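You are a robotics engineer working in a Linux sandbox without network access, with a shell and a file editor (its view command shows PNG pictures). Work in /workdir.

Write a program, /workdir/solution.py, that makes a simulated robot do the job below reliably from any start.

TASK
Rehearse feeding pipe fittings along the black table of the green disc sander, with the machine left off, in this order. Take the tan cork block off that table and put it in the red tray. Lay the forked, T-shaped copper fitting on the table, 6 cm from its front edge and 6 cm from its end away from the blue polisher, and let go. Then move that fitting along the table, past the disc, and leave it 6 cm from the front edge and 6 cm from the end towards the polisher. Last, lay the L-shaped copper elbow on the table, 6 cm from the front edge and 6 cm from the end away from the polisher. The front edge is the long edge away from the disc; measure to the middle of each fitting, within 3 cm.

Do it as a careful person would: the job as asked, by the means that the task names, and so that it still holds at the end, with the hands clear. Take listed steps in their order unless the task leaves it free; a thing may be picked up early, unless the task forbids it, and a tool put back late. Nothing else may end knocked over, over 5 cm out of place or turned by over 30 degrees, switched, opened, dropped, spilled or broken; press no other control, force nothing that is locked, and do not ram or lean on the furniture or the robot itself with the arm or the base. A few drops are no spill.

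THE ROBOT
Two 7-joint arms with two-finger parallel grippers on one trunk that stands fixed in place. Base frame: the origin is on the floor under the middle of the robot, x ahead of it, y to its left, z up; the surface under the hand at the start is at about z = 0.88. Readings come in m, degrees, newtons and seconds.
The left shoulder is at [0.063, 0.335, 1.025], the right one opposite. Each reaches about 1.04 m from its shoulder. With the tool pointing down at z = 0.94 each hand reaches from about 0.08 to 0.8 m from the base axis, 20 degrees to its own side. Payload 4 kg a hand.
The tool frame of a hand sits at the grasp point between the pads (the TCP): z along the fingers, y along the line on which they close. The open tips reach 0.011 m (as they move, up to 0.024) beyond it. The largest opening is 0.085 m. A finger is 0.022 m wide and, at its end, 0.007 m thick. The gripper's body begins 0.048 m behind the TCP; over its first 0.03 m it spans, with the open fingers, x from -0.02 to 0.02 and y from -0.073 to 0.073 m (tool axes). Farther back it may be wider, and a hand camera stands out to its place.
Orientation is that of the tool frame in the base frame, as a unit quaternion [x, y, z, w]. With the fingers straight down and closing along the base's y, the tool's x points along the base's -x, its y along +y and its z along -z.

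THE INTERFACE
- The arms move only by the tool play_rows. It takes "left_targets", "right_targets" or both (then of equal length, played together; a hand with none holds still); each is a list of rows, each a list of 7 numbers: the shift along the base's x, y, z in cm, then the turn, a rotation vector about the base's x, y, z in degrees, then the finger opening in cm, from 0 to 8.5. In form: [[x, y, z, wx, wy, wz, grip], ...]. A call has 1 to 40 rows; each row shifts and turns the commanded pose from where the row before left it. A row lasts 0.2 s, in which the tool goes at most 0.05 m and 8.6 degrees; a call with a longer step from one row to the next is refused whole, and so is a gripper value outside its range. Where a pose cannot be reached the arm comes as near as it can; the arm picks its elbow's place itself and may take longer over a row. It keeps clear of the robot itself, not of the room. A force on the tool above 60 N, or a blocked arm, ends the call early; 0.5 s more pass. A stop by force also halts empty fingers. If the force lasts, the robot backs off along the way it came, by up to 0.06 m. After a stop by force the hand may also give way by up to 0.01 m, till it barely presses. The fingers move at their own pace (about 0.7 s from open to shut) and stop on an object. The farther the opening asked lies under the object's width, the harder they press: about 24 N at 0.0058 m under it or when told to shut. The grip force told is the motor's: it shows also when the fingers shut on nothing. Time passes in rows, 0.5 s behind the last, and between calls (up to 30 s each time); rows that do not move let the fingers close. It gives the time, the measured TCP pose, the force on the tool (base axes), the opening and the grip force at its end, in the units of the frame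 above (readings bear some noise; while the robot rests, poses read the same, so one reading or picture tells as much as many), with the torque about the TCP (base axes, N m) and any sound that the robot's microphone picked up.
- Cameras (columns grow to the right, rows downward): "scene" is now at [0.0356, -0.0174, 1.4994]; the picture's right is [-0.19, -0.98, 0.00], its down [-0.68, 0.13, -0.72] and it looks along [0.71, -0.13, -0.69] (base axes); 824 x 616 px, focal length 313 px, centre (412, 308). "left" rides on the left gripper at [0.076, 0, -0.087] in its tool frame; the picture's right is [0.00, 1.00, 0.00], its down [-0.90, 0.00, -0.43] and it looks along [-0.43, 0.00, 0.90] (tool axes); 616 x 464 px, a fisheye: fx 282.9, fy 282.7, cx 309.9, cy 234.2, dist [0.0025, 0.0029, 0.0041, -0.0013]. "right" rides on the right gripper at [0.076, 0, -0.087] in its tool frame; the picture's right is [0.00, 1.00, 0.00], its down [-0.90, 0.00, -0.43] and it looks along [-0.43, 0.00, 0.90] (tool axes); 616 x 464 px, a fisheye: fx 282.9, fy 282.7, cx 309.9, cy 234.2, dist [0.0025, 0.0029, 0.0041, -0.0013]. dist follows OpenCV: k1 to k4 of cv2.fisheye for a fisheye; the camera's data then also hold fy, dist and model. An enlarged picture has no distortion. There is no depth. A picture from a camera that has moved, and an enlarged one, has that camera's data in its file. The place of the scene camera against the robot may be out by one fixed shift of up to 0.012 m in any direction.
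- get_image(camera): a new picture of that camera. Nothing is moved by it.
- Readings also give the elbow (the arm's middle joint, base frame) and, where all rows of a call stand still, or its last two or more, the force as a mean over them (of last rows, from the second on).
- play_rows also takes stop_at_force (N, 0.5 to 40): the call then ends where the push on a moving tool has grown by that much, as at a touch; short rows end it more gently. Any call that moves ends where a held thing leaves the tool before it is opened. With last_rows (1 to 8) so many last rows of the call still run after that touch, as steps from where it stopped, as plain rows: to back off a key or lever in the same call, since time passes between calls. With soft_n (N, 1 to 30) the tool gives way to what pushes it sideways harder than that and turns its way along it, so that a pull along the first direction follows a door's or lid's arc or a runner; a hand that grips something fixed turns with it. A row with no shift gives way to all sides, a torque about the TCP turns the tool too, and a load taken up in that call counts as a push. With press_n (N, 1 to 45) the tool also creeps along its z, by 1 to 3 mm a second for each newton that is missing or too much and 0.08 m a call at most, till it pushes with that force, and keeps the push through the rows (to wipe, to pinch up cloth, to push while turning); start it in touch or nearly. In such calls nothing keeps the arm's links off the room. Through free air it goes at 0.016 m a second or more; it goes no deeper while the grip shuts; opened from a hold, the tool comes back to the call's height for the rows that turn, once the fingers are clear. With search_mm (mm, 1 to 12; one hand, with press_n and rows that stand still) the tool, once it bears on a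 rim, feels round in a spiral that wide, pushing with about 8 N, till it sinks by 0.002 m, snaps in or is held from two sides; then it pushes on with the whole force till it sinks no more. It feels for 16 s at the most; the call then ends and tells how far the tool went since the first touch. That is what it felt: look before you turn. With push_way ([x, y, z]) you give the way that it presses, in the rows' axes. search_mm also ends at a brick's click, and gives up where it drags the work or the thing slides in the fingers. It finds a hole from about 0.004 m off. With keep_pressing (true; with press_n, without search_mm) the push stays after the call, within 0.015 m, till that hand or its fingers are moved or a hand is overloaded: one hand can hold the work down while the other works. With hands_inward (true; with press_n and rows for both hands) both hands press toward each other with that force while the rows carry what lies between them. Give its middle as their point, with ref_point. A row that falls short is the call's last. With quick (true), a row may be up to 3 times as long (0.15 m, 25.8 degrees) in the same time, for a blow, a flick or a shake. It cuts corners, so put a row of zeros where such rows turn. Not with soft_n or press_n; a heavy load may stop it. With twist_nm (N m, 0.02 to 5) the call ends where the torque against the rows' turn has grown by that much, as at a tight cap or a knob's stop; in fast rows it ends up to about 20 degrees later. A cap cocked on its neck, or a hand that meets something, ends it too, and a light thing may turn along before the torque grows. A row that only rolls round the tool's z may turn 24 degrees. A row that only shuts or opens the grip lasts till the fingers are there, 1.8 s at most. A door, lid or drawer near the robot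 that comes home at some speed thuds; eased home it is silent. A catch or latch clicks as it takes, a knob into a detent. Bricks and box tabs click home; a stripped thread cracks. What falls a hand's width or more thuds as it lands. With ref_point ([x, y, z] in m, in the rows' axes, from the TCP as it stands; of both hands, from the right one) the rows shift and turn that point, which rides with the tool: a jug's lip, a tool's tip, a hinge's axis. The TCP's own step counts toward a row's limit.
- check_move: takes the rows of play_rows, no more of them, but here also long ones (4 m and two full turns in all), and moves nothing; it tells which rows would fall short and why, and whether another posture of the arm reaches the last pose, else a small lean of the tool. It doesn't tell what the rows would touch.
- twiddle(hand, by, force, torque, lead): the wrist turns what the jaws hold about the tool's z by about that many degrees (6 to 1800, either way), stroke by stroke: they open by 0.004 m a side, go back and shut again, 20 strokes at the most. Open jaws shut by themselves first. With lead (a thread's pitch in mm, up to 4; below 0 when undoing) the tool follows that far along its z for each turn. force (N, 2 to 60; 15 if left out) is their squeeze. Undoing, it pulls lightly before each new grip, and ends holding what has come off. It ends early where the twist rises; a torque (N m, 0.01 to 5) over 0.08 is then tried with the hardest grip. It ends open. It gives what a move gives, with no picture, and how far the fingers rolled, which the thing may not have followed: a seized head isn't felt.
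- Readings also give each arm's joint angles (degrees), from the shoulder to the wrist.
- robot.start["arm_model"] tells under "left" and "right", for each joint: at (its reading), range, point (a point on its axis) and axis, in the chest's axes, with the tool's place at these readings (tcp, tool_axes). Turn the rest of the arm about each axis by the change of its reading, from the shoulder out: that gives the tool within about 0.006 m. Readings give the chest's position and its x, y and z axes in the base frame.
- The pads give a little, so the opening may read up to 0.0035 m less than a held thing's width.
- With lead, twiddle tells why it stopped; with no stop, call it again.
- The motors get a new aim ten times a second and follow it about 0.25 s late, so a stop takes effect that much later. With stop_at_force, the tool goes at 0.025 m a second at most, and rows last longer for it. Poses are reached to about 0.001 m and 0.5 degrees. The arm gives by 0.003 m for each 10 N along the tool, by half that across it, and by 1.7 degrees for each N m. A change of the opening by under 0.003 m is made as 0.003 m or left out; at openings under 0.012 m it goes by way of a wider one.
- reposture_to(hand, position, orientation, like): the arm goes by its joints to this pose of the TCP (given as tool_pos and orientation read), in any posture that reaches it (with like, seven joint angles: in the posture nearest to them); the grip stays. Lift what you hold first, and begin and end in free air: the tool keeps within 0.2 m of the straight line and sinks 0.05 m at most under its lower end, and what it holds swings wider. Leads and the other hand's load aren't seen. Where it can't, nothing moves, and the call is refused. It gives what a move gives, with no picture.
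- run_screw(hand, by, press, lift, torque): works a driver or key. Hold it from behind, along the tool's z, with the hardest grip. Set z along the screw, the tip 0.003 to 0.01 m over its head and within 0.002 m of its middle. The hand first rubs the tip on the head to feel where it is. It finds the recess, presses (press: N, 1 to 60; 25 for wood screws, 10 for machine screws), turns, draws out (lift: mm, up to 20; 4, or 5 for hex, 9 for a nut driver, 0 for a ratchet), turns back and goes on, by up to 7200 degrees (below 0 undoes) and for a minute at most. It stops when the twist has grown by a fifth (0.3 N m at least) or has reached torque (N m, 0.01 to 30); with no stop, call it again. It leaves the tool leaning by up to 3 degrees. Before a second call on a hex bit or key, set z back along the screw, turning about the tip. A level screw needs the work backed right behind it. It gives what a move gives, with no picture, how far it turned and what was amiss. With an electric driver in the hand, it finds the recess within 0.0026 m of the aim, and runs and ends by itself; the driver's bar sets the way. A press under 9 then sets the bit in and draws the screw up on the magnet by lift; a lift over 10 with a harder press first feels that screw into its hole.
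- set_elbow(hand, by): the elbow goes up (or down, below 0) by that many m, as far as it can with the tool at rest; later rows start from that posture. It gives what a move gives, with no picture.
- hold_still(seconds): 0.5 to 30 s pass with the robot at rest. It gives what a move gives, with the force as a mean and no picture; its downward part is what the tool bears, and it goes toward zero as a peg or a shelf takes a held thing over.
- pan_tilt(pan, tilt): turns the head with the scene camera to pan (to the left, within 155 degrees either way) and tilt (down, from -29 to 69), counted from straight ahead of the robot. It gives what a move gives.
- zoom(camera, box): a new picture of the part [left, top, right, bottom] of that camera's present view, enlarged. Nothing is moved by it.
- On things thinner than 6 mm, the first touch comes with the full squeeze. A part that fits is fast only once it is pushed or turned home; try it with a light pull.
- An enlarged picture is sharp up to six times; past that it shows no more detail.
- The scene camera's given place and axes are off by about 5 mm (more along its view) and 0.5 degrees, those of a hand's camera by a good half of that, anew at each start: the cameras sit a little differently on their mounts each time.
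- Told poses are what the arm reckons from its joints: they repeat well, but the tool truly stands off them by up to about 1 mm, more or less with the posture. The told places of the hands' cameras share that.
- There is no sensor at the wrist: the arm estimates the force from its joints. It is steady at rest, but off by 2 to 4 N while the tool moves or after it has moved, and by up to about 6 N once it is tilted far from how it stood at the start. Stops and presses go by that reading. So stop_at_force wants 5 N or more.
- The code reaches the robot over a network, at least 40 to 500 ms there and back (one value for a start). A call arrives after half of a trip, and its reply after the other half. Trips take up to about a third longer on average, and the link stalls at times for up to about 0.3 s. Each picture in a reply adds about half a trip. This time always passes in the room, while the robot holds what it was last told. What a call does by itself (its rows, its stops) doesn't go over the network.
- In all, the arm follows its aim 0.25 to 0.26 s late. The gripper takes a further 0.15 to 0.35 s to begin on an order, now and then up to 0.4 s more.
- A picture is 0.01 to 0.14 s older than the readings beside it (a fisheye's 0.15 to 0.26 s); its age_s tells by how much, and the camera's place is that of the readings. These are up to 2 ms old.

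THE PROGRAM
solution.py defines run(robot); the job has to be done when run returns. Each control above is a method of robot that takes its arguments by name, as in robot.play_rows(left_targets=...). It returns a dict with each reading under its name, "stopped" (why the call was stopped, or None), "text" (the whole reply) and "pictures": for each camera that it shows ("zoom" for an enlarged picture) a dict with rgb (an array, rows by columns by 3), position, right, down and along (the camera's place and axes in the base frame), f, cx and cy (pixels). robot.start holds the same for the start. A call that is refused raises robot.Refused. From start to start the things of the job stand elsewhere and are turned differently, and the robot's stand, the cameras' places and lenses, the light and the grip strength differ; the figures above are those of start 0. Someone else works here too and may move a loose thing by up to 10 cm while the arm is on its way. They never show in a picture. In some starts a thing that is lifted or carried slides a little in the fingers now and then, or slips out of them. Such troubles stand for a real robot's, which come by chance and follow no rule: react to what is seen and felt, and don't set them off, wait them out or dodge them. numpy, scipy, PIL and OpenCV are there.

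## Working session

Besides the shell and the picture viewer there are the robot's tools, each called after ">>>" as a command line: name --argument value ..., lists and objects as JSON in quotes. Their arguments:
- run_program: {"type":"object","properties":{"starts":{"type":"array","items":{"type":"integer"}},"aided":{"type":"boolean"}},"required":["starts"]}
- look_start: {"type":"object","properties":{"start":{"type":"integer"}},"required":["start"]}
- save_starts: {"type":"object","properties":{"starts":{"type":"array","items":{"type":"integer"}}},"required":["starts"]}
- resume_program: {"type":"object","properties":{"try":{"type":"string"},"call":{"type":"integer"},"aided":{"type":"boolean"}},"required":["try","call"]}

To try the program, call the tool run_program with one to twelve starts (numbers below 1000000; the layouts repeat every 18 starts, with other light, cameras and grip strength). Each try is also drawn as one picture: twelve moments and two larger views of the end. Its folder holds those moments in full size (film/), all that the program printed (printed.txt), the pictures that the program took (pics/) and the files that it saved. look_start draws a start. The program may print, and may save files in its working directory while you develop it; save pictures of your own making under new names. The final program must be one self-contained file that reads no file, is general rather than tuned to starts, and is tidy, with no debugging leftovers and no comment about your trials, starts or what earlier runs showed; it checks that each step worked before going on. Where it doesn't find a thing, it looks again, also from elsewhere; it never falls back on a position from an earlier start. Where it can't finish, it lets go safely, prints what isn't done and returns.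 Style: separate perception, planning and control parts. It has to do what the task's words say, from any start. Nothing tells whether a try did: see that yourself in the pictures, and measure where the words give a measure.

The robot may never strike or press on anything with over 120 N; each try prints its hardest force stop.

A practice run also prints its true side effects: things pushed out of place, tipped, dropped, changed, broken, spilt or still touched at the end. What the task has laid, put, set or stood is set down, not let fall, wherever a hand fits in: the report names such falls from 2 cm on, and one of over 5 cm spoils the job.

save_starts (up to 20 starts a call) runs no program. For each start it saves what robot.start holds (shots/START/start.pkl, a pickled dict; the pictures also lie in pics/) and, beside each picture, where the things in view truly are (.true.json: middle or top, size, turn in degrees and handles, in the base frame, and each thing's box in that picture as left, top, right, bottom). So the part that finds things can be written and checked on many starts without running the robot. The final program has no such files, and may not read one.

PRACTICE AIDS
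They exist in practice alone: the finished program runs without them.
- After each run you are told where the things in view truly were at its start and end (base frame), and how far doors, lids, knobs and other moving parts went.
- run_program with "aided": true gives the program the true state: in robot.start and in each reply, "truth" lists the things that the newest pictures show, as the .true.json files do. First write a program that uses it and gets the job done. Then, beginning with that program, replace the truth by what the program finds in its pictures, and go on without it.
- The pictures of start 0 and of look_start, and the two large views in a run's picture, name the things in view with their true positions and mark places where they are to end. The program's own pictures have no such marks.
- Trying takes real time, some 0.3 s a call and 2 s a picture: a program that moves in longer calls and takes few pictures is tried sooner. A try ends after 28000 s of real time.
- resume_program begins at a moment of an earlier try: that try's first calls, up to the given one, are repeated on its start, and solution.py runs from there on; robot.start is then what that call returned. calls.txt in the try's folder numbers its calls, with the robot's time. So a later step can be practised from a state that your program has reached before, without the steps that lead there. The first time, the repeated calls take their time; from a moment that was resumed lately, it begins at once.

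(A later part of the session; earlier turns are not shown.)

```bash
cd /workdir && cat src/d_planning.py
```

```text
# ======================================================================================
# Planning
#
# A pose is [x, y, z, spin, lean_x, lean_y]: the TCP, the heading of the side of the hand
# that bears its camera, and the angle by which the fingers point away from straight down,
# as a level vector. The spin isn't wrapped, so that paths respect the last joint's ends.
# ======================================================================================

SHUT = 0.0
WIDE_OPEN = 0.085
PITCHES = np.array([-30, -15, 0, 10, 20, 30, 40, 50, 60]) * DEG
HOVER, NEAR, RAISED = 0.09, 0.04, 0.022       # distances of the hand from where it works
OVER_RIM = 0.065                              # of a thing over the tray's floor, before it is lowered
CLUTTER_HEIGHT = 0.04


def tool_axes(poses):
    """The tool's axes (as columns) at one or many poses."""
    flat = np.reshape(poses, (-1, 6))
    lean = Rotation.from_rotvec(np.c_[flat[:, 5], -flat[:, 4], np.zeros(len(flat))])
    spin = Rotation.from_rotvec(np.outer(flat[:, 3], [0, 0, 1]))
    return ((lean * spin).as_matrix() * [1, -1, -1]).reshape(*np.shape(poses)[:-1], 3, 3)


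def shifted(poses, shift):
    out = np.array(poses, float)
    out[..., :3] += shift
    return out


def backed(poses, distance):
    return shifted(poses, -distance * tool_axes(poses)[..., 2])


def span(start, end):
    """The shift and the turn from one pose to another."""
    change = end - start
    return np.linalg.norm(change[:3]), abs(change[3]) + np.linalg.norm(change[4:])


def effort(start, end):
    shift, turn = span(start, end)
    return np.hypot(shift, 0.15 * turn)


def unit(vectors):
    return vectors / (np.linalg.norm(vectors, axis=-1, keepdims=True) + 1e-12)


class Arm:
    """An arm's reach, reckoned with its elbow up."""

    def __init__(self, side, model, chest):
        joints = np.array(model["point"])
        self.side = side
        self.shoulder = joints[1] + chest
        self.upper = np.linalg.norm(joints[3] - joints[1])
        self.fore = np.linalg.norm(joints[5] - joints[3])
        self.hand = np.linalg.norm(np.array(model["tcp"]) - joints[5])

    def posture(self, poses):
        """The wrist, the forearm's direction, the bends of elbow and wrist and the hand's roll."""
        axes = tool_axes(poses)
        wrist = poses[..., :3] - self.hand * axes[..., 2]
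        way = wrist - self.shoulder
        length = np.linalg.norm(way, axis=-1)
        elbow_bend = np.arccos(np.clip((length ** 2 - self.upper ** 2 - self.fore ** 2)
                                       / (2 * self.upper * self.fore), -1, 1))
        azimuth = np.arctan2(way[..., 1], way[..., 0])
        slope = np.arcsin(way[..., 2] / length) - np.arctan2(self.upper * np.sin(elbow_bend),
                                                             self.fore + self.upper * np.cos(elbow_bend))
        forearm = np.stack([np.cos(slope) * np.cos(azimuth), np.cos(slope) * np.sin(azimuth), np.sin(slope)], -1)
        wrist_bend = np.arccos(np.clip(np.sum(forearm * axes[..., 2], -1), -1, 1))
        hinge = unit(np.cross(forearm, axes[..., 2]))
        roll = np.arctan2(np.sum(axes[..., 0] * hinge, -1), -np.sum(axes[..., 1] * hinge, -1))
        plain_roll = poses[..., 3] - azimuth
        return wrist, forearm, elbow_bend, wrist_bend, plain_roll + wrap(roll - plain_roll)

    def unwound(self, poses):
        """The same poses, with the spins at which the last joint is within its range."""
        out = np.array(poses, float)
        roll = self.posture(out)[4]
        out[..., 3] += wrap(roll) - roll
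        return out

    def strain(self, poses):
        """0 where the joints are at ease, 1 where one is as near its end as it may come."""
        _, _, elbow_bend, wrist_bend, roll = self.posture(poses)
        eased = [(elbow_bend, 45, 20), (elbow_bend, 120, 138), (wrist_bend, 98, 114), (wrist_bend, 35, 18),
                 (np.abs(roll), 125, 162)]
        return np.max([np.maximum((angle / DEG - ease) / (end - ease), 0) for angle, ease, end in eased], axis=0)

    def rest_pose(self):
        azimuth = np.sign(self.shoulder[1]) * 55 * DEG
        return np.array([*(self.shoulder + turned([0.26, 0, 0.17], azimuth)), azimuth, 0, 0])


def finger_balls(opening):
    """Balls (x, y, z, radius in the tool's frame) that stand for the two finger tips."""
    tip, inner = finger_tip(opening), opening / 2
    return np.array([(x, side * (inner + radius), tip - back, radius)
                     for x in (-0.007, 0.007) for side in (1, -1)
                     for back, radius in ((0.004, 0.004), (0.02, 0.005))])


def hand_balls(opening):
    """Balls that stand for the rest of the hand, its cameras and the wrist."""
    tip, inner = finger_tip(opening), opening / 2
    knuckles = [(x, side * y, z, 0.009) for x in (-0.011, 0.011) for side in (1, -1)
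                for y, z in ((inner + 0.022, tip - 0.046), (0.054 + 0.06 * opening, -0.066 - 0.25 * opening))]
    column = [(0, 0, -0.075, 0.032), (0, 0, -0.11, 0.04), (0, 0, -0.15, 0.046), (0, 0, -0.19, 0.047),
              (0, 0, -0.23, 0.052), (0, 0, -0.3, 0.08)]
    cameras = [(0.081, 0, -0.1, 0.024), (-0.036, 0, -0.098, 0.022), (-0.036, 0, -0.125, 0.022),
               *((0.058, y, -0.143, 0.021) for y in (-0.03, 0, 0.03))]
    return np.array(knuckles + column + cameras)


def thing_balls(shape):
    """Balls that stand for a thing, in its own frame."""
    radius = shape.size[2] / 2
    xs, ys = (np.linspace(radius - side / 2, side / 2 - radius, count) for side, count in zip(shape.size, (3, 2)))
    return np.array([(x, y, radius, radius) for x in xs for y in ys])


class Obstacles:
    """The room as boxes, to keep one arm clear of; the thing being handled is left out."""

    def __init__(self, layout, arm, idle_arm, handled=None):
        table, low = layout.table, -TABLE_OVER_BENCH
        polisher, far = layout.polisher_y, -np.sign(layout.polisher_y)
        origin, idle = Place(0, 0, 0, 0), Place(*idle_arm.rest_pose()[:4])
        self.arm = arm
        self.surfaces = [(table, (BENCH_FRONT, 0.6), (-2, 2), (low - 0.2, low)),
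                         (table, (-TABLE_DEPTH / 2, TABLE_DEPTH / 2), (-TABLE_LENGTH / 2, TABLE_LENGTH / 2), (-0.01, 0))]
        self.machines = [(table, (-0.016, 0.36), (-0.13, 0.13), (low, -0.05)),            # base and buttons
                         (table, (0.077, 0.1), (-0.118, 0.118), (-0.1, 0.138)),           # disc
                         (table, (0.095, 0.36), (-0.136, 0.136), (-0.1, 0.157)),          # guard and motor
                         (table, (-0.02, 0.2), (polisher - 0.11, polisher + 0.11), (low, 0.07)),
                         (table, (-0.11, 0.4), (far * 0.36, far * 0.8), (low, low + 0.06)),  # next machine
                         (table, (-0.12, 0.4), (far * 0.43, far * 0.8), (low, 0.4)),
                         (origin, (-0.1, 0.08), (-0.08, 0.08), (0.5, 1.6)),               # the robot's head
                         (idle, (-0.07, 0.11), (-0.08, 0.08), (-0.02, 0.4))]
        self.loose = []
        for shape, place in layout.things.items():
            x, y, height = shape.size[0] / 2, shape.size[1] / 2, (0, shape.size[2])
            if shape is TRAY:
                self.loose += [(place, (-x, x), (s * (y - 0.004), s * y), height) for s in (1, -1)]
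                self.loose += [(place, (s * (x - 0.004), s * x), (-y, y), height) for s in (1, -1)]
            elif shape is not handled:
                self.loose.append((place, (-x, x), (-y, y), height))
        self.clutter = cKDTree(layout.clutter) if len(layout.clutter) else None
        self.clutter_top = layout.bench_height + CLUTTER_HEIGHT

    @staticmethod
    def _box_gaps(boxes, centres):
        gaps = np.full(centres.shape[:-1], np.inf)
        for frame, *spans in boxes:
            spans = np.array(spans)
            beyond = np.abs(frame.to_local(centres) - spans.mean(1)) - np.abs(spans[:, 1] - spans[:, 0]) / 2
            gap = np.linalg.norm(np.maximum(beyond, 0), axis=-1) + np.minimum(beyond.max(-1), 0)
            gaps = np.minimum(gaps, gap)
        return gaps

    def clearances(self, poses, opening, load=None, landing=False):
        """The least gaps to fixed things and to loose things at each pose.

        When landing, the finger tips and the load may touch the bench and the table.
        """
        low = finger_balls(opening) if load is None else np.vstack([finger_balls(opening), load])
        balls = np.vstack([low, hand_balls(opening)])
        centres = np.einsum("...ij,nj->...ni", tool_axes(poses), balls[:, :3]) + poses[..., None, :3]
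        wrist, forearm = self.arm.posture(poses)[:2]
        centres = np.concatenate([centres, (wrist - 0.13 * forearm)[..., None, :]], axis=-2)
        radii = np.append(balls[:, 3], 0.055)
        to_surfaces = self._box_gaps(self.surfaces, centres)
        if landing:
            to_surfaces[..., :len(low)] = np.inf
        to_fixed = np.minimum(to_surfaces, self._box_gaps(self.machines, centres))
        to_loose = self._box_gaps(self.loose, centres)
        if self.clutter is not None:
            above = centres[..., 2] - self.clutter_top
            close = above < 0.08
            aside = self.clutter.query(centres[close][:, :2])[0]
            to_loose[close] = np.minimum(to_loose[close], np.hypot(aside, np.maximum(above[close], 0)))
        return (to_fixed - radii).min(-1), (to_loose - radii).min(-1)


def crowding(gaps, comfortable):
    """0 for a comfortable gap, rising ever faster to 1 for none."""
    lack = np.maximum(1 - gaps / comfortable, 0)
    return (lack ** 2 + lack ** 6) / 2


@dataclass(frozen=True)
class Grasp:
    """A hold taken with one hand, pitched about the line on which the jaws close."""
    side: str
    shape: Shape
    hold: Hold
    heading: float
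    pitch: float
    opening: float

    @property
    def cost(self):
        return self.hold.cost + (self.pitch / (50 * DEG)) ** 2 + (0.4 if self.pitch < 0 else 0)

    def pose(self, place):
        """The hand's pose when the thing lies at that place."""
        sine, cosine, tip = np.sin(self.pitch), np.cos(self.pitch), finger_tip(self.hold.width)
        half_finger = 0.011
        offset = [(half_finger - tip) * sine, 0, self.hold.tip_gap + half_finger * abs(sine) + tip * cosine]
        tcp = place.to_base(turned(offset, self.heading) + [self.hold.x, self.hold.y, 0])
        spin = place.yaw + self.heading
        return np.array([*tcp, spin, *turned([self.pitch, 0], spin)])

    def load(self):
        """The held thing as balls in the tool's frame."""
        pose, balls = self.pose(Place(0, 0, 0, 0)), thing_balls(self.shape)
        return np.c_[(balls[:, :3] - pose[:3]) @ tool_axes(pose), balls[:, 3]]


def grasps_of(shape, side):
    return [Grasp(side, shape, hold, hold.heading + flip, pitch, min(hold.width + 0.022, WIDE_OPEN))
            for hold in shape.holds for flip in (0, np.pi) for pitch in PITCHES]


def station_costs(obstacles, grasp, poses, load=None):
    """How awkward it is to work at each of these poses; infinite where it can't be done."""
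    stages = np.stack([poses, shifted(poses, [0, 0, RAISED]), backed(poses, NEAR), backed(poses, HOVER)], 1)
    strain = obstacles.arm.strain(stages).max(1)
    to_fixed, to_loose = (gaps.min(1) for gaps in obstacles.clearances(stages, grasp.opening, load, landing=True))
    costs = 2 * strain ** 2 + 16 * crowding(to_fixed, 0.028) + 10 * crowding(to_loose, 0.02)
    return np.where((strain < 1) & (to_fixed > 0.004), costs, np.inf)


def plan_transfer(obstacles, hand_poses, shape, source, goals, shunned=()):
    """The best grasp for taking a thing from its source to one of the goals, and that goal."""
    starts = []
    for side, room in obstacles.items():
        for grasp in grasps_of(shape, side):
            pose = room.arm.unwound(grasp.pose(source))
            cost = grasp.cost + station_costs(room, grasp, pose[None])[0] + 2.0 * shunned.count(grasp)
            starts.append((cost + 0.8 * effort(hand_poses[side], backed(pose, HOVER)), grasp, pose))
    best_cost, best = np.inf, None
    for cost, grasp, pose in sorted(starts, key=lambda start: start[0]):
        if cost >= best_cost:
            break
        room = obstacles[grasp.side]
        ends = room.arm.unwound([grasp.pose(goal) for goal in goals])
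        costs = cost + station_costs(room, grasp, ends, grasp.load()) + 0.25 * np.abs(ends[:, 3] - pose[3])
        if costs.min() < best_cost:
            best_cost, best = costs.min(), (grasp, goals[costs.argmin()])
    return best


def plan_routes(obstacles, layout, start, end, opening, load=None):
    """Clear paths (lists of poses) from start to end, the better ones first."""
    ends_gaps = obstacles.clearances(np.array([start, end]), opening, load)
    least_fixed, least_loose = (min(0.012, gaps.min() - 0.003) for gaps in ends_gaps)
    most_strain = max(1.0, obstacles.arm.strain(np.array([start, end])).max() + 0.05)

    def leg_cost(first, last):
        poses = np.linspace(first, last, 2 + int(effort(first, last) / 0.012))
        strain = obstacles.arm.strain(poses)
        to_fixed, to_loose = obstacles.clearances(poses, opening, load)
        if strain.max() > most_strain or to_fixed.min() < least_fixed or to_loose.min() < least_loose:
            return np.inf
        rate = 1 + strain ** 2 + 24 * crowding(to_fixed, 0.045) + 24 * crowding(to_loose, 0.03)
        if load is not None:
            rate += 2 * ramp(layout.table.to_local(poses[:, :3])[:, 0], BENCH_FRONT + 0.12, BENCH_FRONT)
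        return effort(first, last) * rate.mean()

    def ways_out(pose):
        heights = {pose[2], pose[2] + 0.045, *(max(pose[2], layout.table.z + rise) for rise in (0.06, 0.11))}
        vias = [shifted(pose, turned([-back, 0, height - pose[2]], layout.table.yaw))
                for height in sorted(heights) for back in (-0.05, 0, 0.05, 0.11, 0.17)]
        return [(cost, via) for via in vias if (cost := leg_cost(pose, via)) < np.inf]

    pairs = [(out + into, first, last) for out, first in ways_out(start) for into, last in ways_out(end)]
    routes = []
    for cost, first, last in sorted(pairs, key=lambda pair: pair[0] + effort(pair[1], pair[2])):
        if len(routes) >= 4 and cost + effort(first, last) > routes[0][0]:
            break
        cost += leg_cost(first, last)
        if cost < np.inf:
            routes.append((cost, [first, last, end]))
            routes.sort(key=lambda route: route[0])
    return [route for _, route in routes[:4]]


def table_view_pose(table, along=0.0):
    """A pose in front of the table from which the hand's camera sees all of it."""
    return np.array([*table.to_base([-0.115, along, 0.13]), table.yaw, *turned([36 * DEG, 0], table.yaw)])


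def search_poses(table):
    """Poses from which a hand's camera sees the table, and the bench beside and under it."""
    lean = turned([35 * DEG, 0], table.yaw)
    return [table_view_pose(table)] + [np.array([*table.to_base([-0.24, along, -0.06]), table.yaw, *lean])
                                       for along in (0.0, 0.25, -0.25, -0.5)]
```

```bash
cd /workdir && cat src/e_control.py
```

```text
# ======================================================================================
# Control
# ======================================================================================

FAST, CARRY, SLOW, GENTLE, CREEP = 0.04, 0.03, 0.012, 0.005, 0.002      # the longest shift in a row
LONGEST_TURN = 7.5 * DEG
TOUCH, SNAG = 7.0, 25.0                     # newtons
REST_JOINTS = [-50, -4, 0, 84, 0, 101, 0]   # degrees: elbow up, last joint in the middle of its range


def rows_between(start, end, opening, step, count=None):
    """Rows of play_rows from one pose to another; the faster ones ease in and out."""
    shift, turn = span(start, end)
    count = count or int(np.ceil(max(shift / step, turn / LONGEST_TURN * FAST / max(step, CARRY), 1)))
    paces = np.ones(count) if step <= GENTLE else np.minimum(np.convolve(np.ones(count), np.ones(3) / 3), 1)
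    poses = start + np.outer(np.append(0, np.cumsum(paces)) / paces.sum(), end - start)
    turns = Rotation.from_matrix(tool_axes(poses))
    return np.c_[100 * np.diff(poses[:, :3], axis=0), (turns[1:] * turns[:-1].inv()).as_rotvec(degrees=True),
                 np.full(len(paces), 100 * opening)].tolist()


class Hands:
    """Moves the two hands and keeps their newest readings."""

    def __init__(self, robot):
        self.robot = robot
        self.reading = robot.start
        chest = np.array(robot.start["chest position"])
        self.arms = {side: Arm(side, robot.start["arm_model"][side], chest) for side in SIDES}
        self.opening = dict.fromkeys(SIDES, WIDE_OPEN)      # as last ordered
        self.held_width = dict.fromkeys(SIDES)              # None for an empty hand

    def axes(self, side):
        return Rotation.from_quat(self.reading[f"{side}_orientation"]).as_matrix()

    def width(self, side):
        return self.reading[f"{side}_width"]

    def is_wound_up(self, side):
        """Whether the shoulder's joints have crept far from their rest posture."""
        return abs(self.reading[f"{side}_joint angles"][0] - REST_JOINTS[0]) > 60

    def holds(self, side):
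        return self.held_width[side] is not None

    def pose(self, side):
        axes = self.axes(side)
        lean = unit(axes[:2, 2]) * np.arccos(np.clip(-axes[2, 2], -1, 1))
        pose = np.array([*self.reading[f"{side}_tool_pos"], 0, *lean])
        heading = tool_axes(pose).T @ axes[:, 0]
        pose[3] = np.arctan2(-heading[1], heading[0])
        return self.arms[side].unwound(pose)

    def _play(self, side, rows, **options):
        """Play rows, in as many calls as they need; tells whether they were stopped."""
        for first in range(0, len(rows), 40):
            self.reading = self.robot.play_rows(**{f"{side}_targets": rows[first:first + 40]}, **options)
            stopped = self.reading["stopped"] or ""
            if self.holds(side) and (self.width(side) < self.held_width[side] / 2 or "left the tool" in stopped):
                self.held_width[side] = None
                raise Slipped("the thing slipped out of the fingers")
            if stopped:
                return True
        return False

    def _check_arrival(self, side, target):
        if self.reading["stopped"]:
            raise Trouble(f"the {side} hand was stopped: {self.reading['stopped']}")
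        shift, turn = span(self.pose(side), target)
        if shift > 0.012 or turn > 6 * DEG:
            raise Trouble(f"the {side} hand fell short of its aim")

    def move(self, side, target, step):
        self._play(side, rows_between(self.pose(side), target, self.opening[side], step))
        self._check_arrival(side, target)

    def draw_back(self, side):
        """Swing an arm by its joints from whatever posture it starts in to its rest pose."""
        rest = self.arms[side].rest_pose()
        self.reading = self.robot.reposture_to(hand=side, position=rest[:3].tolist(), like=REST_JOINTS,
                                               orientation=Rotation.from_matrix(tool_axes(rest)).as_quat().tolist())
        self._check_arrival(side, rest)

    def feel(self, side, target, step, force=TOUCH):
        """Move slowly towards a pose; tells whether a touch ended the move."""
        return self._play(side, rows_between(self.pose(side), target, self.opening[side], step), stop_at_force=force)

    def can_follow(self, side, route):
        poses = [self.pose(side), *route]
        rows = [row for first, last in zip(poses, poses[1:])
                for row in rows_between(first, last, self.opening[side], CREEP, count=12)]
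        return "every row is in reach" in self.robot.check_move(**{f"{side}_targets": rows})["text"]

    def follow(self, side, route, step):
        for pose in route:
            if effort(self.pose(side), pose) > 0.003:
                self.move(side, pose, step)

    def set_opening(self, side, opening):
        self.held_width[side] = None
        if opening != self.opening[side]:
            self.opening[side] = opening
            self._play(side, [[0, 0, 0, 0, 0, 0, 100 * opening]])

    def pinch(self, side, width):
        """Shut the fingers; tells whether they hold something of about that width."""
        self.set_opening(side, SHUT)
        if -0.007 < self.width(side) - width < 0.004:
            self.held_width[side] = self.width(side)
        return self.holds(side)


class Eyes:
    """Takes the pictures and turns them into views that are balanced and put right."""

    def __init__(self, robot, hands):
        self.robot, self.hands = robot, hands
        self.gain = {}
        self.head_shift = np.zeros(3)

    def balance(self, camera, picture, points):
        self.gain[camera] = colour_gain(View(picture), points)

    def head_picture(self):
        return self.robot.get_image(camera="scene")["pictures"]["scene"]

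    def head_view(self, picture):
        return View(picture, self.head_shift, self.gain["scene"])

    def head_close_up(self, points):
        """An enlarged view of the part of the head camera's picture that shows these points."""
        picture = self.head_picture()
        pixels = View(picture).project(points)
        size = picture["rgb"].shape[1::-1]
        box = np.clip([pixels.min(0), pixels.max(0)], 0, size).astype(int).ravel().tolist()
        return self.head_view(self.robot.zoom(camera="scene", box=box)["pictures"]["zoom"])

    def hand_view(self, side, load=None):
        """A view from a hand's camera, without the parts that the fingers and their load cover."""
        view = View(self.robot.get_image(camera=side)["pictures"][side], gain=self.gain[side])
        tcp, axes = self.hands.pose(side)[:3], self.hands.axes(side)
        view.hide_fingers(tcp, axes, self.hands.width(side))
        if load is not None:
            view.hide(np.vstack([load[:, :3] + load[:, 3:] * corner for corner in product((-1, 1), repeat=3)])
                      @ axes.T + tcp)
        return view
```

```bash
cd /workdir && cat src/f_job.py
```

```text
# ======================================================================================
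# The job
# ======================================================================================

HEAD_AIMS = ((-3, 50), (15, 45), (-20, 55))      # pan and tilt in degrees
STEPS = ("put the cork block in the red tray",
         "lay the tee on the table at the end away from the polisher",
         "move the tee along the table to the end towards the polisher",
         "lay the elbow on the table at the end away from the polisher")
TOLERANCE = 0.014                                # how far a fitting may be seen off its spot
MOST_ROUNDS = 32


def turns_of(place):
    return [replace(place, yaw=place.yaw + turn) for turn in np.arange(0, 360, 15) * DEG]


class Job:
    def __init__(self, robot):
        self.robot = robot
        self.hands = Hands(robot)
        self.eyes = Eyes(robot, self.hands)
        self.layout = None
        self.grasp = None          # the one that was last reached for
        self.shunned = []          # grasps that have failed
        self.tee_fed = False       # it has been moved along the table from one spot to the other
        self.fallen = None         # a thing that has slipped out: wherever it lies, it is set down anew
        self.surveyed = False      # nothing has been touched since the last survey

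    # ---- moving about

    def obstacles(self, side, handled=None):
        arms = self.hands.arms
        return Obstacles(self.layout, arms[side], arms[other(side)], handled)

    def pose_for(self, grasp, place):
        return self.hands.arms[grasp.side].unwound(grasp.pose(place))

    def travel(self, side, target):
        """Go to a pose by a clear route."""
        hands = self.hands
        if effort(hands.pose(side), target) < 0.004:
            return
        handled, load, step = (self.grasp.shape, self.grasp.load(), CARRY) if hands.holds(side) else (None, None, FAST)
        for route in plan_routes(self.obstacles(side, handled), self.layout,
                                 hands.pose(side), target, hands.width(side), load):
            if hands.can_follow(side, route):
                return hands.follow(side, route, step)
        raise Trouble(f"there is no clear route for the {side} hand")

    def park(self, side):
        self.travel(side, self.hands.arms[side].rest_pose())
        if self.hands.is_wound_up(side):
            self.hands.draw_back(side)

    # ---- looking

    def view_from(self, pose):
        """Take the nearer hand to a pose; gives what its camera sees from there."""
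        side = min(SIDES, key=lambda s: np.linalg.norm(self.hands.arms[s].shoulder - pose[:3]))
        self.park(other(side))
        self.hands.set_opening(side, WIDE_OPEN)
        self.travel(side, self.hands.arms[side].unwound(pose))
        return self.eyes.hand_view(side)

    def find_layout(self):
        """Find the machines with the head's camera, then measure the table with a hand's."""
        for pan, tilt in HEAD_AIMS:
            self.robot.pan_tilt(pan=pan, tilt=tilt)
            picture = self.eyes.head_picture()
            self.eyes.balance("scene", picture, level_grid(0.45, 0, BENCH_HEIGHT, (0.08, 0.4), 0.01))
            machines = find_machines(self.eyes.head_view(picture))
            if machines:
                break
        else:
            raise Trouble("the sander and the polisher weren't found")
        rough, polisher_y = machines
        bare_bench = rough.to_base(level_grid(-0.17, 0, -TABLE_OVER_BENCH, (0.07, 0.3), 0.01))
        for camera, first in {**self.robot.start["pictures"], "scene": picture}.items():
            self.eyes.balance(camera, first, bare_bench)
        self.layout = Layout(rough, polisher_y, {}, np.zeros((0, 2)))
        for along in (0.0, 0.06, -0.06):
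            table, score = measure_table(self.view_from(table_view_pose(rough, along)), rough)
            if score > TABLE_SURE:
                self.layout.table = table
                self.eyes.head_shift = table.point - rough.point
                return
        raise Trouble("the sander's table wasn't found from near by")

    def survey(self):
        """With both hands at rest, find the loose things with the head's camera."""
        for side in SIDES:
            self.park(side)
        layout = self.layout
        corners = layout.table.to_base(list(product((BENCH_FRONT, 0.1), (-0.65, 0.45), (-TABLE_OVER_BENCH, 0))))
        view = self.eyes.head_close_up(corners)
        block_was_in_tray = layout.in_tray(BLOCK)
        layout.things = {}
        for shape in (TRAY, BLOCK, TEE, ELBOW):
            if place := find_anywhere(view, layout, shape):
                layout.things[shape] = place
        if block_was_in_tray and TRAY in layout.things:
            layout.things.setdefault(BLOCK, layout.things[TRAY])      # upside down it is as red as the tray
        layout.clutter = find_clutter(view, layout)
        self.surveyed = True

    def place_of(self, shape):
        """Where a thing lies; if that isn't known, the hands' cameras search for it."""
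        for pose in search_poses(self.layout.table):
            if shape not in self.layout.things and (place := find_anywhere(self.view_from(pose), self.layout, shape)):
                self.layout.things[shape] = place
        if shape not in self.layout.things:
            raise Lost(f"the {shape.name} can't be found")
        return self.layout.things[shape]

    def look_at(self, side, shape):
        """Find a thing near where it is thought to lie, with a hand's camera."""
        old = self.layout.things[shape]
        view = self.eyes.hand_view(side, self.grasp.load() if self.hands.holds(side) else None)
        place, score = find_thing(view, self.layout, shape, old, (0.13, 0.13))
        if score < SURE:
            raise Trouble(f"the {shape.name} isn't seen where it was")
        self.layout.things[shape] = replace(place, yaw=old.yaw + wrap(place.yaw - old.yaw, shape.period))
        return self.layout.things[shape]

    # ---- handling

    def reach_for(self, shape, goals_for):
        """Bring an open hand close over a thing, following it if it is moved; gives the goal that suits the grasp."""
        hands = self.hands
        for _ in range(5):
            place = self.place_of(shape)
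            plan = plan_transfer({side: self.obstacles(side, shape) for side in SIDES},
                                 {side: hands.pose(side) for side in SIDES},
                                 shape, place, goals_for(place), self.shunned)
            if plan is None:
                raise Trouble(f"no grasp suits the {shape.name}")
            grasp, goal = plan
            self.grasp, side = grasp, grasp.side
            self.park(other(side))
            hands.set_opening(side, grasp.opening)
            self.travel(side, backed(self.pose_for(grasp, place), HOVER))
            seen = self.look_at(side, shape)
            if seen.distance(place) > 0.015 or abs(seen.yaw - place.yaw) > 10 * DEG:
                continue
            hands.move(side, backed(self.pose_for(grasp, seen), NEAR), SLOW)
            again = self.look_at(side, shape)
            if again.distance(seen) < 0.008 and abs(again.yaw - seen.yaw) < 10 * DEG:
                return goal
            hands.move(side, backed(hands.pose(side), HOVER - NEAR), SLOW)
        raise Trouble(f"the {shape.name} doesn't stay in its place")

    def take_hold(self):
        """From close over the thing, go down round it and pinch it."""
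        grasp, hands = self.grasp, self.hands
        side, pose = grasp.side, self.pose_for(grasp, self.layout.things[grasp.shape])
        self.surveyed = False
        hands.move(side, backed(pose, NEAR - 0.005), SLOW)
        if hands.feel(side, pose, GENTLE):
            if hands.pose(side)[2] > pose[2] + 0.006:
                raise Trouble(f"the fingers met something on their way to the {grasp.shape.name}")
            hands.move(side, shifted(hands.pose(side), [0, 0, 0.004]), CREEP)
        if not hands.pinch(side, grasp.hold.width):
            raise Trouble(f"the fingers didn't get the {grasp.shape.name}")

    def lift(self):
        """Raise the held thing; on the table it also draws away from the disc."""
        side, table = self.grasp.side, self.layout.table
        pose = self.hands.pose(side)
        away = -0.006 if pose[2] > table.z else 0.0
        self.hands.move(side, shifted(pose, turned([away, 0, RAISED], table.yaw)), SLOW)

    def lower(self, goal):
        """From over the goal, lower the held thing till it is borne; tells how far over the goal that is."""
        side, pose = self.grasp.side, self.pose_for(self.grasp, goal)
        if not (self.hands.feel(side, shifted(pose, [0, 0, 0.01]), GENTLE)
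                or self.hands.feel(side, shifted(pose, [0, 0, -0.015]), CREEP)):
            raise Trouble(f"nothing bears the {self.grasp.shape.name} where it is to lie")
        return self.hands.pose(side)[2] - pose[2]

    def let_go(self, place):
        """Open the fingers, draw the hand back and see where the thing has come to lie."""
        grasp, hands = self.grasp, self.hands
        hands.set_opening(grasp.side, grasp.opening)
        self.layout.things[grasp.shape], self.fallen = place, None
        hands.move(grasp.side, backed(hands.pose(grasp.side), HOVER), SLOW)
        self.look_at(grasp.side, grasp.shape)

    def put_in_tray(self, shape):
        def middle_of(tray, yaw):
            return Place(tray.x, tray.y, self.layout.bench_height + TRAY_FLOOR, yaw)

        tray = self.place_of(TRAY)
        goal = self.reach_for(shape, lambda place: turns_of(middle_of(tray, tray.yaw)))
        side = self.grasp.side
        self.take_hold()
        self.lift()
        for _ in range(4):
            over = shifted(self.pose_for(self.grasp, goal), [0, 0, OVER_RIM])
            self.travel(side, over)
            aimed, goal = goal, middle_of(self.look_at(side, TRAY), goal.yaw)
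            if goal.distance(aimed) > 0.02:
                continue
            self.hands.move(side, shifted(self.pose_for(self.grasp, goal), [0, 0, OVER_RIM - 0.01]), SLOW)
            if self.lower(goal) < TRAY.size[2] - 0.012:
                return self.let_go(goal)
            self.lift()
        raise Trouble(f"the {shape.name} doesn't go into the tray")

    def lay(self, shape, spot):
        """Lay a fitting on a spot of the table, unless a close look finds it there already."""
        goal = self.reach_for(shape, lambda place: turns_of(spot))
        if self.lies_at(shape, spot):
            return
        self.take_hold()
        self.lift()
        self.travel(self.grasp.side, shifted(self.pose_for(self.grasp, goal), [0, 0, RAISED]))
        self.lower(goal)
        self.let_go(goal)

    def feed_tee(self, infeed, outfeed):
        """Pinch the tee and slide it from one spot to the other, bearing lightly on the table."""
        self.reach_for(TEE, lambda place: [replace(outfeed, yaw=place.yaw)])
        if not self.lies_at(TEE, infeed):
            return
        hands, side, place = self.hands, self.grasp.side, self.layout.things[TEE]
        self.take_hold()
        hands.move(side, shifted(hands.pose(side), [0, 0, -0.0015]), CREEP)
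        if hands.feel(side, shifted(hands.pose(side), outfeed.point - place.point), GENTLE, SNAG):
            raise Trouble("the tee met something on its way along the table")
        self.tee_fed = True
        self.let_go(replace(outfeed, yaw=place.yaw))

    # ---- getting out of trouble

    def put_back(self):
        """Set the held thing down where it was taken from, or else on what is right under it."""
        grasp, hands = self.grasp, self.hands
        source = self.layout.things[grasp.shape]
        try:
            self.lift()
            self.travel(grasp.side, shifted(self.pose_for(grasp, source), [0, 0, RAISED]))
            self.lower(source)
        except Trouble:
            if hands.holds(grasp.side):
                pose = hands.pose(grasp.side)
                hands.feel(grasp.side, shifted(pose, [0, 0, self.layout.bench_height - pose[2]]), GENTLE)

    def free_hands(self):
        """Let go safely and draw the working hand back from its work."""
        if self.grasp is None:
            return
        side, hands = self.grasp.side, self.hands
        if hands.holds(side):
            self.put_back()
        hands.set_opening(side, self.grasp.opening)
        pose = hands.pose(side)
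        if self.obstacles(side).clearances(pose, self.grasp.opening)[0] < 0.02:
            hands.move(side, backed(pose, NEAR), SLOW)
        self.grasp = None

    # ---- the order of the work

    def lies_at(self, shape, spot):
        place = self.layout.things.get(shape)
        return place is not None and place.distance(spot) < TOLERANCE and shape is not self.fallen

    def steps_done(self):
        layout = self.layout
        if layout is None:
            return [False] * len(STEPS)
        infeed, outfeed = layout.spot(towards_polisher=False), layout.spot(towards_polisher=True)
        return [layout.in_tray(BLOCK) and BLOCK is not self.fallen,
                self.tee_fed or self.lies_at(TEE, infeed),
                self.tee_fed and self.lies_at(TEE, outfeed),
                self.lies_at(ELBOW, infeed)]

    def do_step(self, number):
        infeed, outfeed = self.layout.spot(towards_polisher=False), self.layout.spot(towards_polisher=True)
        print("Now:", STEPS[number])
        if number == 0:
            self.put_in_tray(BLOCK)
        elif number == 1:
            self.lay(TEE, infeed)
        elif number == 2 and not self.tee_fed:
            self.feed_tee(infeed, outfeed)
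        elif number == 2:
            self.lay(TEE, outfeed)
        else:
            self.lay(ELBOW, infeed)

    def work(self):
        """Do the first step that isn't done, over and over, till a last survey shows them all done."""
        for side in SIDES:
            self.hands.draw_back(side)
        self.find_layout()
        in_doubt = True
        for _ in range(MOST_ROUNDS):
            done = self.steps_done()
            try:
                if in_doubt or (all(done) and not self.surveyed):
                    self.free_hands()
                    self.survey()
                    in_doubt = False
                elif all(done):
                    return
                else:
                    self.do_step(done.index(False))
            except Lost:
                raise
            except Trouble as trouble:
                print("Trouble:", trouble)
                self.fallen = self.grasp.shape if isinstance(trouble, Slipped) else None
                if not self.fallen:
                    self.shunned.append(self.grasp)
                in_doubt = True
        raise Trouble("too many tries went wrong")

    def wind_up(self):
        """Leave the hands empty and clear, and tell what isn't done."""
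        if self.layout is not None:
            try:
                self.free_hands()
                for side in SIDES:
                    self.park(side)
            except (Trouble, self.robot.Refused) as trouble:
                print("The hands can't be parked:", trouble)
        for step, is_done in zip(STEPS, self.steps_done()):
            print("Done:" if is_done else "Not done:", step)


def run(robot):
    job = Job(robot)
    try:
        job.work()
    except (Trouble, robot.Refused) as trouble:
        print("Giving up:", trouble)
    job.wind_up()
```

```bash
cd /workdir && cat src/z_dev.py; cat slid.py; cat stats.py; cat lg.sh lf.sh ed.py; ls runs | tail -30; cat t_plan.py
```

```text
# ---- dev logging
import pickle as _pk, time as _time
import builtins as _b
_FH = []
def print(*a, **k):
    if not _FH: _FH.append(open('log.txt', 'w'))
    _b.print(*a, file=_FH[0], flush=True)
    if a and str(a[0]).split(':')[0] in ('Trouble', 'Giving up') and a not in _FH[-3:]: _FH.append(a); _b.print(*[str(x)[:100] for x in a])
_LOG = []; _TRUTH = {}; _T = [0.0]
_NAMES = {TEE: 'copper tee', ELBOW: 'copper elbow', BLOCK: 'cork sanding block', TRAY: 'red knob tray', TABLE: 'sander table'}
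_JOB = []; _DROPS = {}; _RNG = []
_ji = Job.__init__
def _jinit(self, robot):
    _ji(self, robot); _JOB.append(self); _RNG.append(np.random.default_rng(int(robot.start['pictures']['scene']['rgb'].sum()) + _SEED))
    for sh in _DROP_SHAPES: _DROPS[sh] = _RNG[0].uniform(*_DROP_AFTER)
Job.__init__ = _jinit
def _inject(robot, name, k):
    if name != 'play_rows' or not _JOB or 'stop_at_force' in k: return None
    job = _JOB[0]; g = job.grasp
    if g is None or g.shape not in _DROPS or not job.hands.holds(g.side) or g.side + '_targets' not in k: return None
    key = g.side + '_targets'; rows = k[key]; pos = job.hands.pose(g.side)[:3]
    for i, row in enumerate(rows):
        _DROPS[g.shape] -= np.linalg.norm(row[:3]) / 100
        pos = pos + np.array(row[:3]) / 100
        over = pos[2] - 0.03 - (1.08 if job.layout.over_table(pos, -0.01) else 0.88)
        if _DROPS[g.shape] < 0 and over < _DROP_MAX:
            del _DROPS[g.shape]
            robot.play_rows(**{key: rows[:i + 1]})
            robot.play_rows(**{key: [[0] * 6 + [100 * min(.085, g.hold.width + .02)]] * 2})
            r = robot.play_rows(**{key: [[0] * 7]})
            print('Trouble: (injected drop of %s at %s)' % (g.shape.name, r[g.side + '_tool_pos']))
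            return r
class _Spy:
    def __init__(s, r): s._r = r; s.start = r.start; s.Refused = r.Refused; s.n = 0; s._note(r.start)
    def _note(s, r):
        for t in r.get('truth', []): _TRUTH[t['name']] = t
    def __getattr__(s, name):
        def call(**k):
            r = _inject(s._r, name, k) or getattr(s._r, name)(**k); s.n += 1; s._note(r)
            if 't' in r: _T[0] = r['t']
            if name == 'play_rows':
                sides = [q for q in SIDES if q + '_targets' in k]; q = sides[0]
                print('  #%d t%.0f %s n%d %s pos %s w %.4f F %s J %s %s' % (s.n, r['t'], q[0], len(k[q + '_targets']), {a: b for a, b in k.items() if 'targets' not in a} or '', r[q + '_tool_pos'], r[q + '_width'], r[q + '_ft_force'], [int(j) for j in r[q + '_joint angles']], ('STOP ' + str(r['stopped'])[:200]) if r['stopped'] else ''), *[l for l in r['text'].split('\n') if 'sound' in l or 'hear' in l])
            if name == 'check_move' and 'every row' not in r['text']: print('  #%d CHECK' % s.n, r['text'][:300])
            if name in ('get_image', 'zoom'):
                print('  #%d %s' % (s.n, name), k)
            return r
        return call
def _err(shape, p):
    t = _TRUTH.get(_NAMES[shape])
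    if not t: return ''
    c = t.get('centre', t.get('top'))
    return 'err %.0f %.0f yaw %.0f (true %s tilt %s)' % (1e3 * (p.x - c[0]), 1e3 * (p.y - c[1]), wrap(p.yaw - t['yaw'] * DEG - (np.pi / 2 if shape is TABLE else 0), shape.period) / DEG, c, t.get('tilt'))
def _pack(v):
    d = dict(v.__dict__); d['colours'] = d['colours'].astype(np.float16); return d
_ft = find_thing
def find_thing(view, layout, shape, around, half, *a, **k):
    r = _ft(view, layout, shape, around, half, *a, **k); p, sc = r[:2]
    print('    SEE %s %s z%.3f (%.3f %.3f %.0f) score %.2f %s' % ('hand' if view.fisheye is not None else 'head', shape.name, p.z, p.x, p.y, p.yaw / DEG, sc, _err(shape, p)))
    return r
_mt = find_table
def find_table(*a):
    p, sc = _mt(*a); print('    TABLE', _err(TABLE, p), '(%.3f %.3f %.1f) score %.2f' % (p.x, p.y, p.yaw / DEG, sc)); return p, sc
_pt = plan_transfer
def plan_transfer(*a, **k):
    r = _pt(*a, **k)
    if r: g = r[0]; print('    PLAN', g.side, g.shape.name, 'hold %.3f %.3f w %.3f pitch %.0f' % (g.hold.x, g.hold.y, g.hold.width, g.pitch / DEG), 'goal %.3f %.3f %.0f' % (r[1].x, r[1].y, r[1].yaw / DEG))
    return r
_vi = View.__init__; _VIEWS = []
def _init(self, picture, *a, **k):
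    _vi(self, picture, *a, **k)
    if a or k: _VIEWS.append((self, picture['rgb'], a, k, dict(_TRUTH)))
View.__init__ = _init
_run = run
def run(robot):
    try: _run(_Spy(robot))
    finally:
        out = []
        for v, rgb, a, k, truth in _VIEWS:
            d = {q: w for q, w in v.__dict__.items() if q not in ('colours', 'clear')}
            out.append(dict(view=d, png=cv2.imencode('.png', rgb)[1], clear=cv2.imencode('.png', v.clear)[1], gain=k.get('gain', a[1] if len(a) > 1 else None), truth=truth))
        _pk.dump(out, open('views.pkl', 'wb'))
import re,glob,collections
R=collections.defaultdict(list)
for f in sorted(glob.glob('/workdir/runs/*/log.txt')):
    L=open(f).read().split('\n'); pin=None; name=None; prevf=False
    for l in L:
        if 'PLAN' in l: q=l.split(); name=(q[3],abs(float(q[5])) if q[3]=='block' else float(q[8]),int(q[10]))
        if 'Trouble' in l: pin=None
        m=re.match(r'  #\d+ t\d+ . n(\d+) (.*?) ?pos \[(.*?)\] w ([\d.]+)',l)
        if not m: continue
        z=float(m[3].split(',')[2]); w=float(m[4])
        if m[1]=='1' and w<.06 and prevf: pin=z-(1.08 if z>1 else .88)
        if 'STOP' in l and 'stop_at_force' in l and pin is not None:
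            h=z-(1.08 if z>1 else .884); R[name].append('%s:%+.0f'%(f.split('/')[-2].split('start')[1],1e3*(h-pin)) if abs(h-pin)>.003 else '.'); pin=None
        prevf='stop_at_force' in l
for k in sorted(R): print(k,' '.join(R[k]))
import re,sys,glob,collections,numpy as np
D=collections.defaultdict(list); F=collections.defaultdict(list)
for r in sys.argv[1:]:
    for l in open(r+'/log.txt'):
        m=re.match(r'\s+SEE (\w+) (\w+ \w+) z([\d.]+) .* score (-?[\d.]+) err (\S+) (\S+) yaw (\S+) \(true \[(.*)\] tilt (\S+)\)',l)
        if not m: continue
        cam,name,z,sc,ex,ey,yaw,tr,tilt=m.groups(); tz=float(tr.split(',')[2]); e=np.hypot(float(ex),float(ey))
        key=(cam,name,'table' if float(z)>1 else 'bench')
        if abs(tz-float(z))<0.05 and e<35: D[key].append((float(sc),e,abs(float(yaw)),r.split('/')[-1]))
        else: F[key].append((float(sc),r.split('/')[-1]))
for k in sorted(set(D)|set(F)):
    d=sorted(D[k]); f=sorted(F[k],reverse=True)
    print(k,len(d),'low',[(x[0],x[3][4:]) for x in d[:3]],'maxerr %.0f yaw %.0f'%(max([x[1] for x in d],default=0),max([x[2] for x in d],default=0)),'| false',[(x[0],x[1][4:]) for x in f[:2]])
#!/bin/bash
# compact log: troubles, plans, hand sightings, stops
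grep -v "SEE head\|get_image\|zoom" runs/$1/log.txt | grep -v "^  #[0-9]* t[0-9]* . n[0-9]* .*\] $" | sed 's/STOP stopped in //; s/: the force on the tool changed.*/ touch/; s/J \[[^]]*\]//' | cut -c1-${2:-170}
#!/bin/bash
# fuller log between two patterns/line numbers
grep -v "get_image\|zoom" runs/$1/log.txt | sed 's/STOP stopped in //; s/: the force on the tool changed.*/ touch/; s/J \[[^]]*\]//; s/{.stop_at_force.: \([0-9]*\).0}/f\1/' | awk '!/SEE head/ || ($0 ~ /score (0\.[5-9]|1\.)/)' | sed -n "$2" | cut -c1-${3:-160}
def sub(f,a,b):
    p='/workdir/src/'+f; s=open(p).read(); assert a in s,(f,a); open(p,'w').write(s.replace(a,b,1))
def cut(f,a,b,new=''):
    p='/workdir/src/'+f; s=open(p).read(); i=s.index(a); j=s.index(b,i); open(p,'w').write(s[:i]+new+s[j:])
011_start108
011_start109
011_start110
011_start111
012_start112
012_start113
012_start114
012_start115
012_start116
012_start117
013_start113
013_start114
013_start115
013_start116
014_start113
014_start118
014_start119
014_start120
014_start121
014_start122
014_start123
014_start124
015_start125
015_start126
015_start127
015_start128
015_start129
015_start130
016_start114
016_start129
import sys,time,pickle
exec(''.join(open('/workdir/src/'+f).read() for f in ('a_things.py','b_perception.py','c_survey.py','d_planning.py')))
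from truth import *
np.set_printoptions(precision=3,suppress=True,linewidth=200)
def tplace(t,z): c=t.get('centre',t.get('top')); return Place(c[0],c[1],z,t['yaw']*DEG)
d=start(0); arms={s:Arm(s,d['arm_model'][s],np.array(d['chest position'])) for s in SIDES}
def true_layout(s):
    T=truth(s);tb=T['sander table']['top']
    pull=tplace(T['dull salvaged pull'],.88).to_base(level_grid(0,0,0,(.062,.013),.003).reshape(-1,3))[:,:2]
    off=level_grid(tb[0]-.182,tb[1]+.343,0,(.032,.075),.004).reshape(-1,3)[:,:2]
    return Layout(Place(tb[0]+.0035,tb[1],1.08,0),-.47,{BLOCK:tplace(T['cork sanding block'],1.08),TRAY:tplace(T['red knob tray'],.88),TEE:tplace(T['copper tee'],.88),ELBOW:tplace(T['copper elbow'],.88)},np.vstack([pull,off]))
def obs(L,h): return {s:Obstacles(L,arms[s],arms[SIDES[s=='left']],h) for s in SIDES}
def ring(p,z=None): return [replace(p,yaw=p.yaw+a,z=z or p.z) for a in np.arange(0,360,15)*DEG]
if __name__=='__main__':
  for q,j in (([0.6614,-0.1204,1.1998,0,30*DEG,0],[30.0,26.3,10.0,51.7,6.7,74.6,-22.3]),([0.4206,-0.0508,1.12,90*DEG,35*DEG,0],[48.6,4.0,-8.4,99.0,34.0,60.7,20.6]),([.2496,-.5,1.2,0,0,0],[49.4,-25.0,53.1,86.0,20.7,108.3,7.9])):
    print(np.array(arms['right'].posture(np.array(q))[2:])/DEG,j)
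  for s in range(18):
    L=true_layout(s); poses={k:a.rest_pose() for k,a in arms.items()}
    for sh,goal in ((BLOCK,'tray'),(TEE,'in'),(TEE,'out'),(ELBOW,'in')):
        t0=time.time(); O=obs(L,sh); src=L.things[sh]
        goals={'tray':lambda:ring(L.things[TRAY],.883),'in':lambda:ring(L.spot(False)),'out':lambda:[replace(L.spot(True),yaw=src.yaw)]}[goal]()
        b=plan_transfer(O,poses,sh,src,goals)
        if b is None: print(s,sh.name,'NONE'); continue
        g,G=b; o=O[g.side]; p=o.arm.unwound(g.pose(src)); e=o.arm.unwound(g.pose(G)); t1=time.time()
        r1=plan_routes(o,L,poses[g.side],backed(p,HOVER),g.opening); r2=plan_routes(o,L,shifted(p,[0,0,RAISED]),shifted(e,[0,0,RAISED]),g.hold.width,g.load())
        print(s,sh.name[-5:],g.side[0],'hold %.2f %.3f pitch %3.0f spin %4.0f>%4.0f'%(g.hold.x,g.hold.width,g.pitch/DEG,p[3]/DEG,e[3]/DEG),'gap',np.array(o.clearances(p,g.opening,None,True)),np.array(o.clearances(e,g.opening,g.load(),True)),'strain',o.arm.strain(np.array([p,e])).round(1),len(r1),len(r2),'t %.1f %.1f'%(t1-t0,time.time()-t1))
        L.things[sh]=G; poses={k:a.rest_pose() for k,a in arms.items()}; poses[g.side]=backed(e,HOVER)
```

```bash
cd /workdir && python3 slid.py | tail -60
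```

```text
('block', 0.0, 10) . .
('block', 0.0, 20) . . 6:+4 . . . . . 103:+6 . 111:+4 . . 121:+6 . .
('block', 0.0, 30) . . 15:+16 108:+16 . . . .
('block', 0.01, 20) . 9:+7 . 101:+4 . 105:+4 . . 114:+6
('block', 0.02, 0) .
('block', 0.02, 20) .
('block', 0.03, 0) .
('block', 0.03, 20) . . . .
('block', 0.03, 30) 127:+7
('elbow', 0.018, -30) . . . . . .
('elbow', 0.018, -15) . . . . . . . . .
('elbow', 0.018, 10) . . . . .
('elbow', 0.018, 20) . . . . . . . . . . . . . . . . . .
('elbow', 0.018, 30) . . . .
('tee', 0.039, -30) . .
('tee', 0.039, -15) . . . . . .
('tee', 0.039, 10) . . . . . . .
('tee', 0.039, 20) . . . . . . . . . .
('tee', 0.039, 30) .
('tee', 0.039, 40) . . . .
('tee', 0.039, 50) . .
('tee', 0.056, -15) . . . .
('tee', 0.056, 10) .
('tee', 0.056, 20) . . .
('tee', 0.056, 30) .
('tee', 0.056, 40) . . .
```

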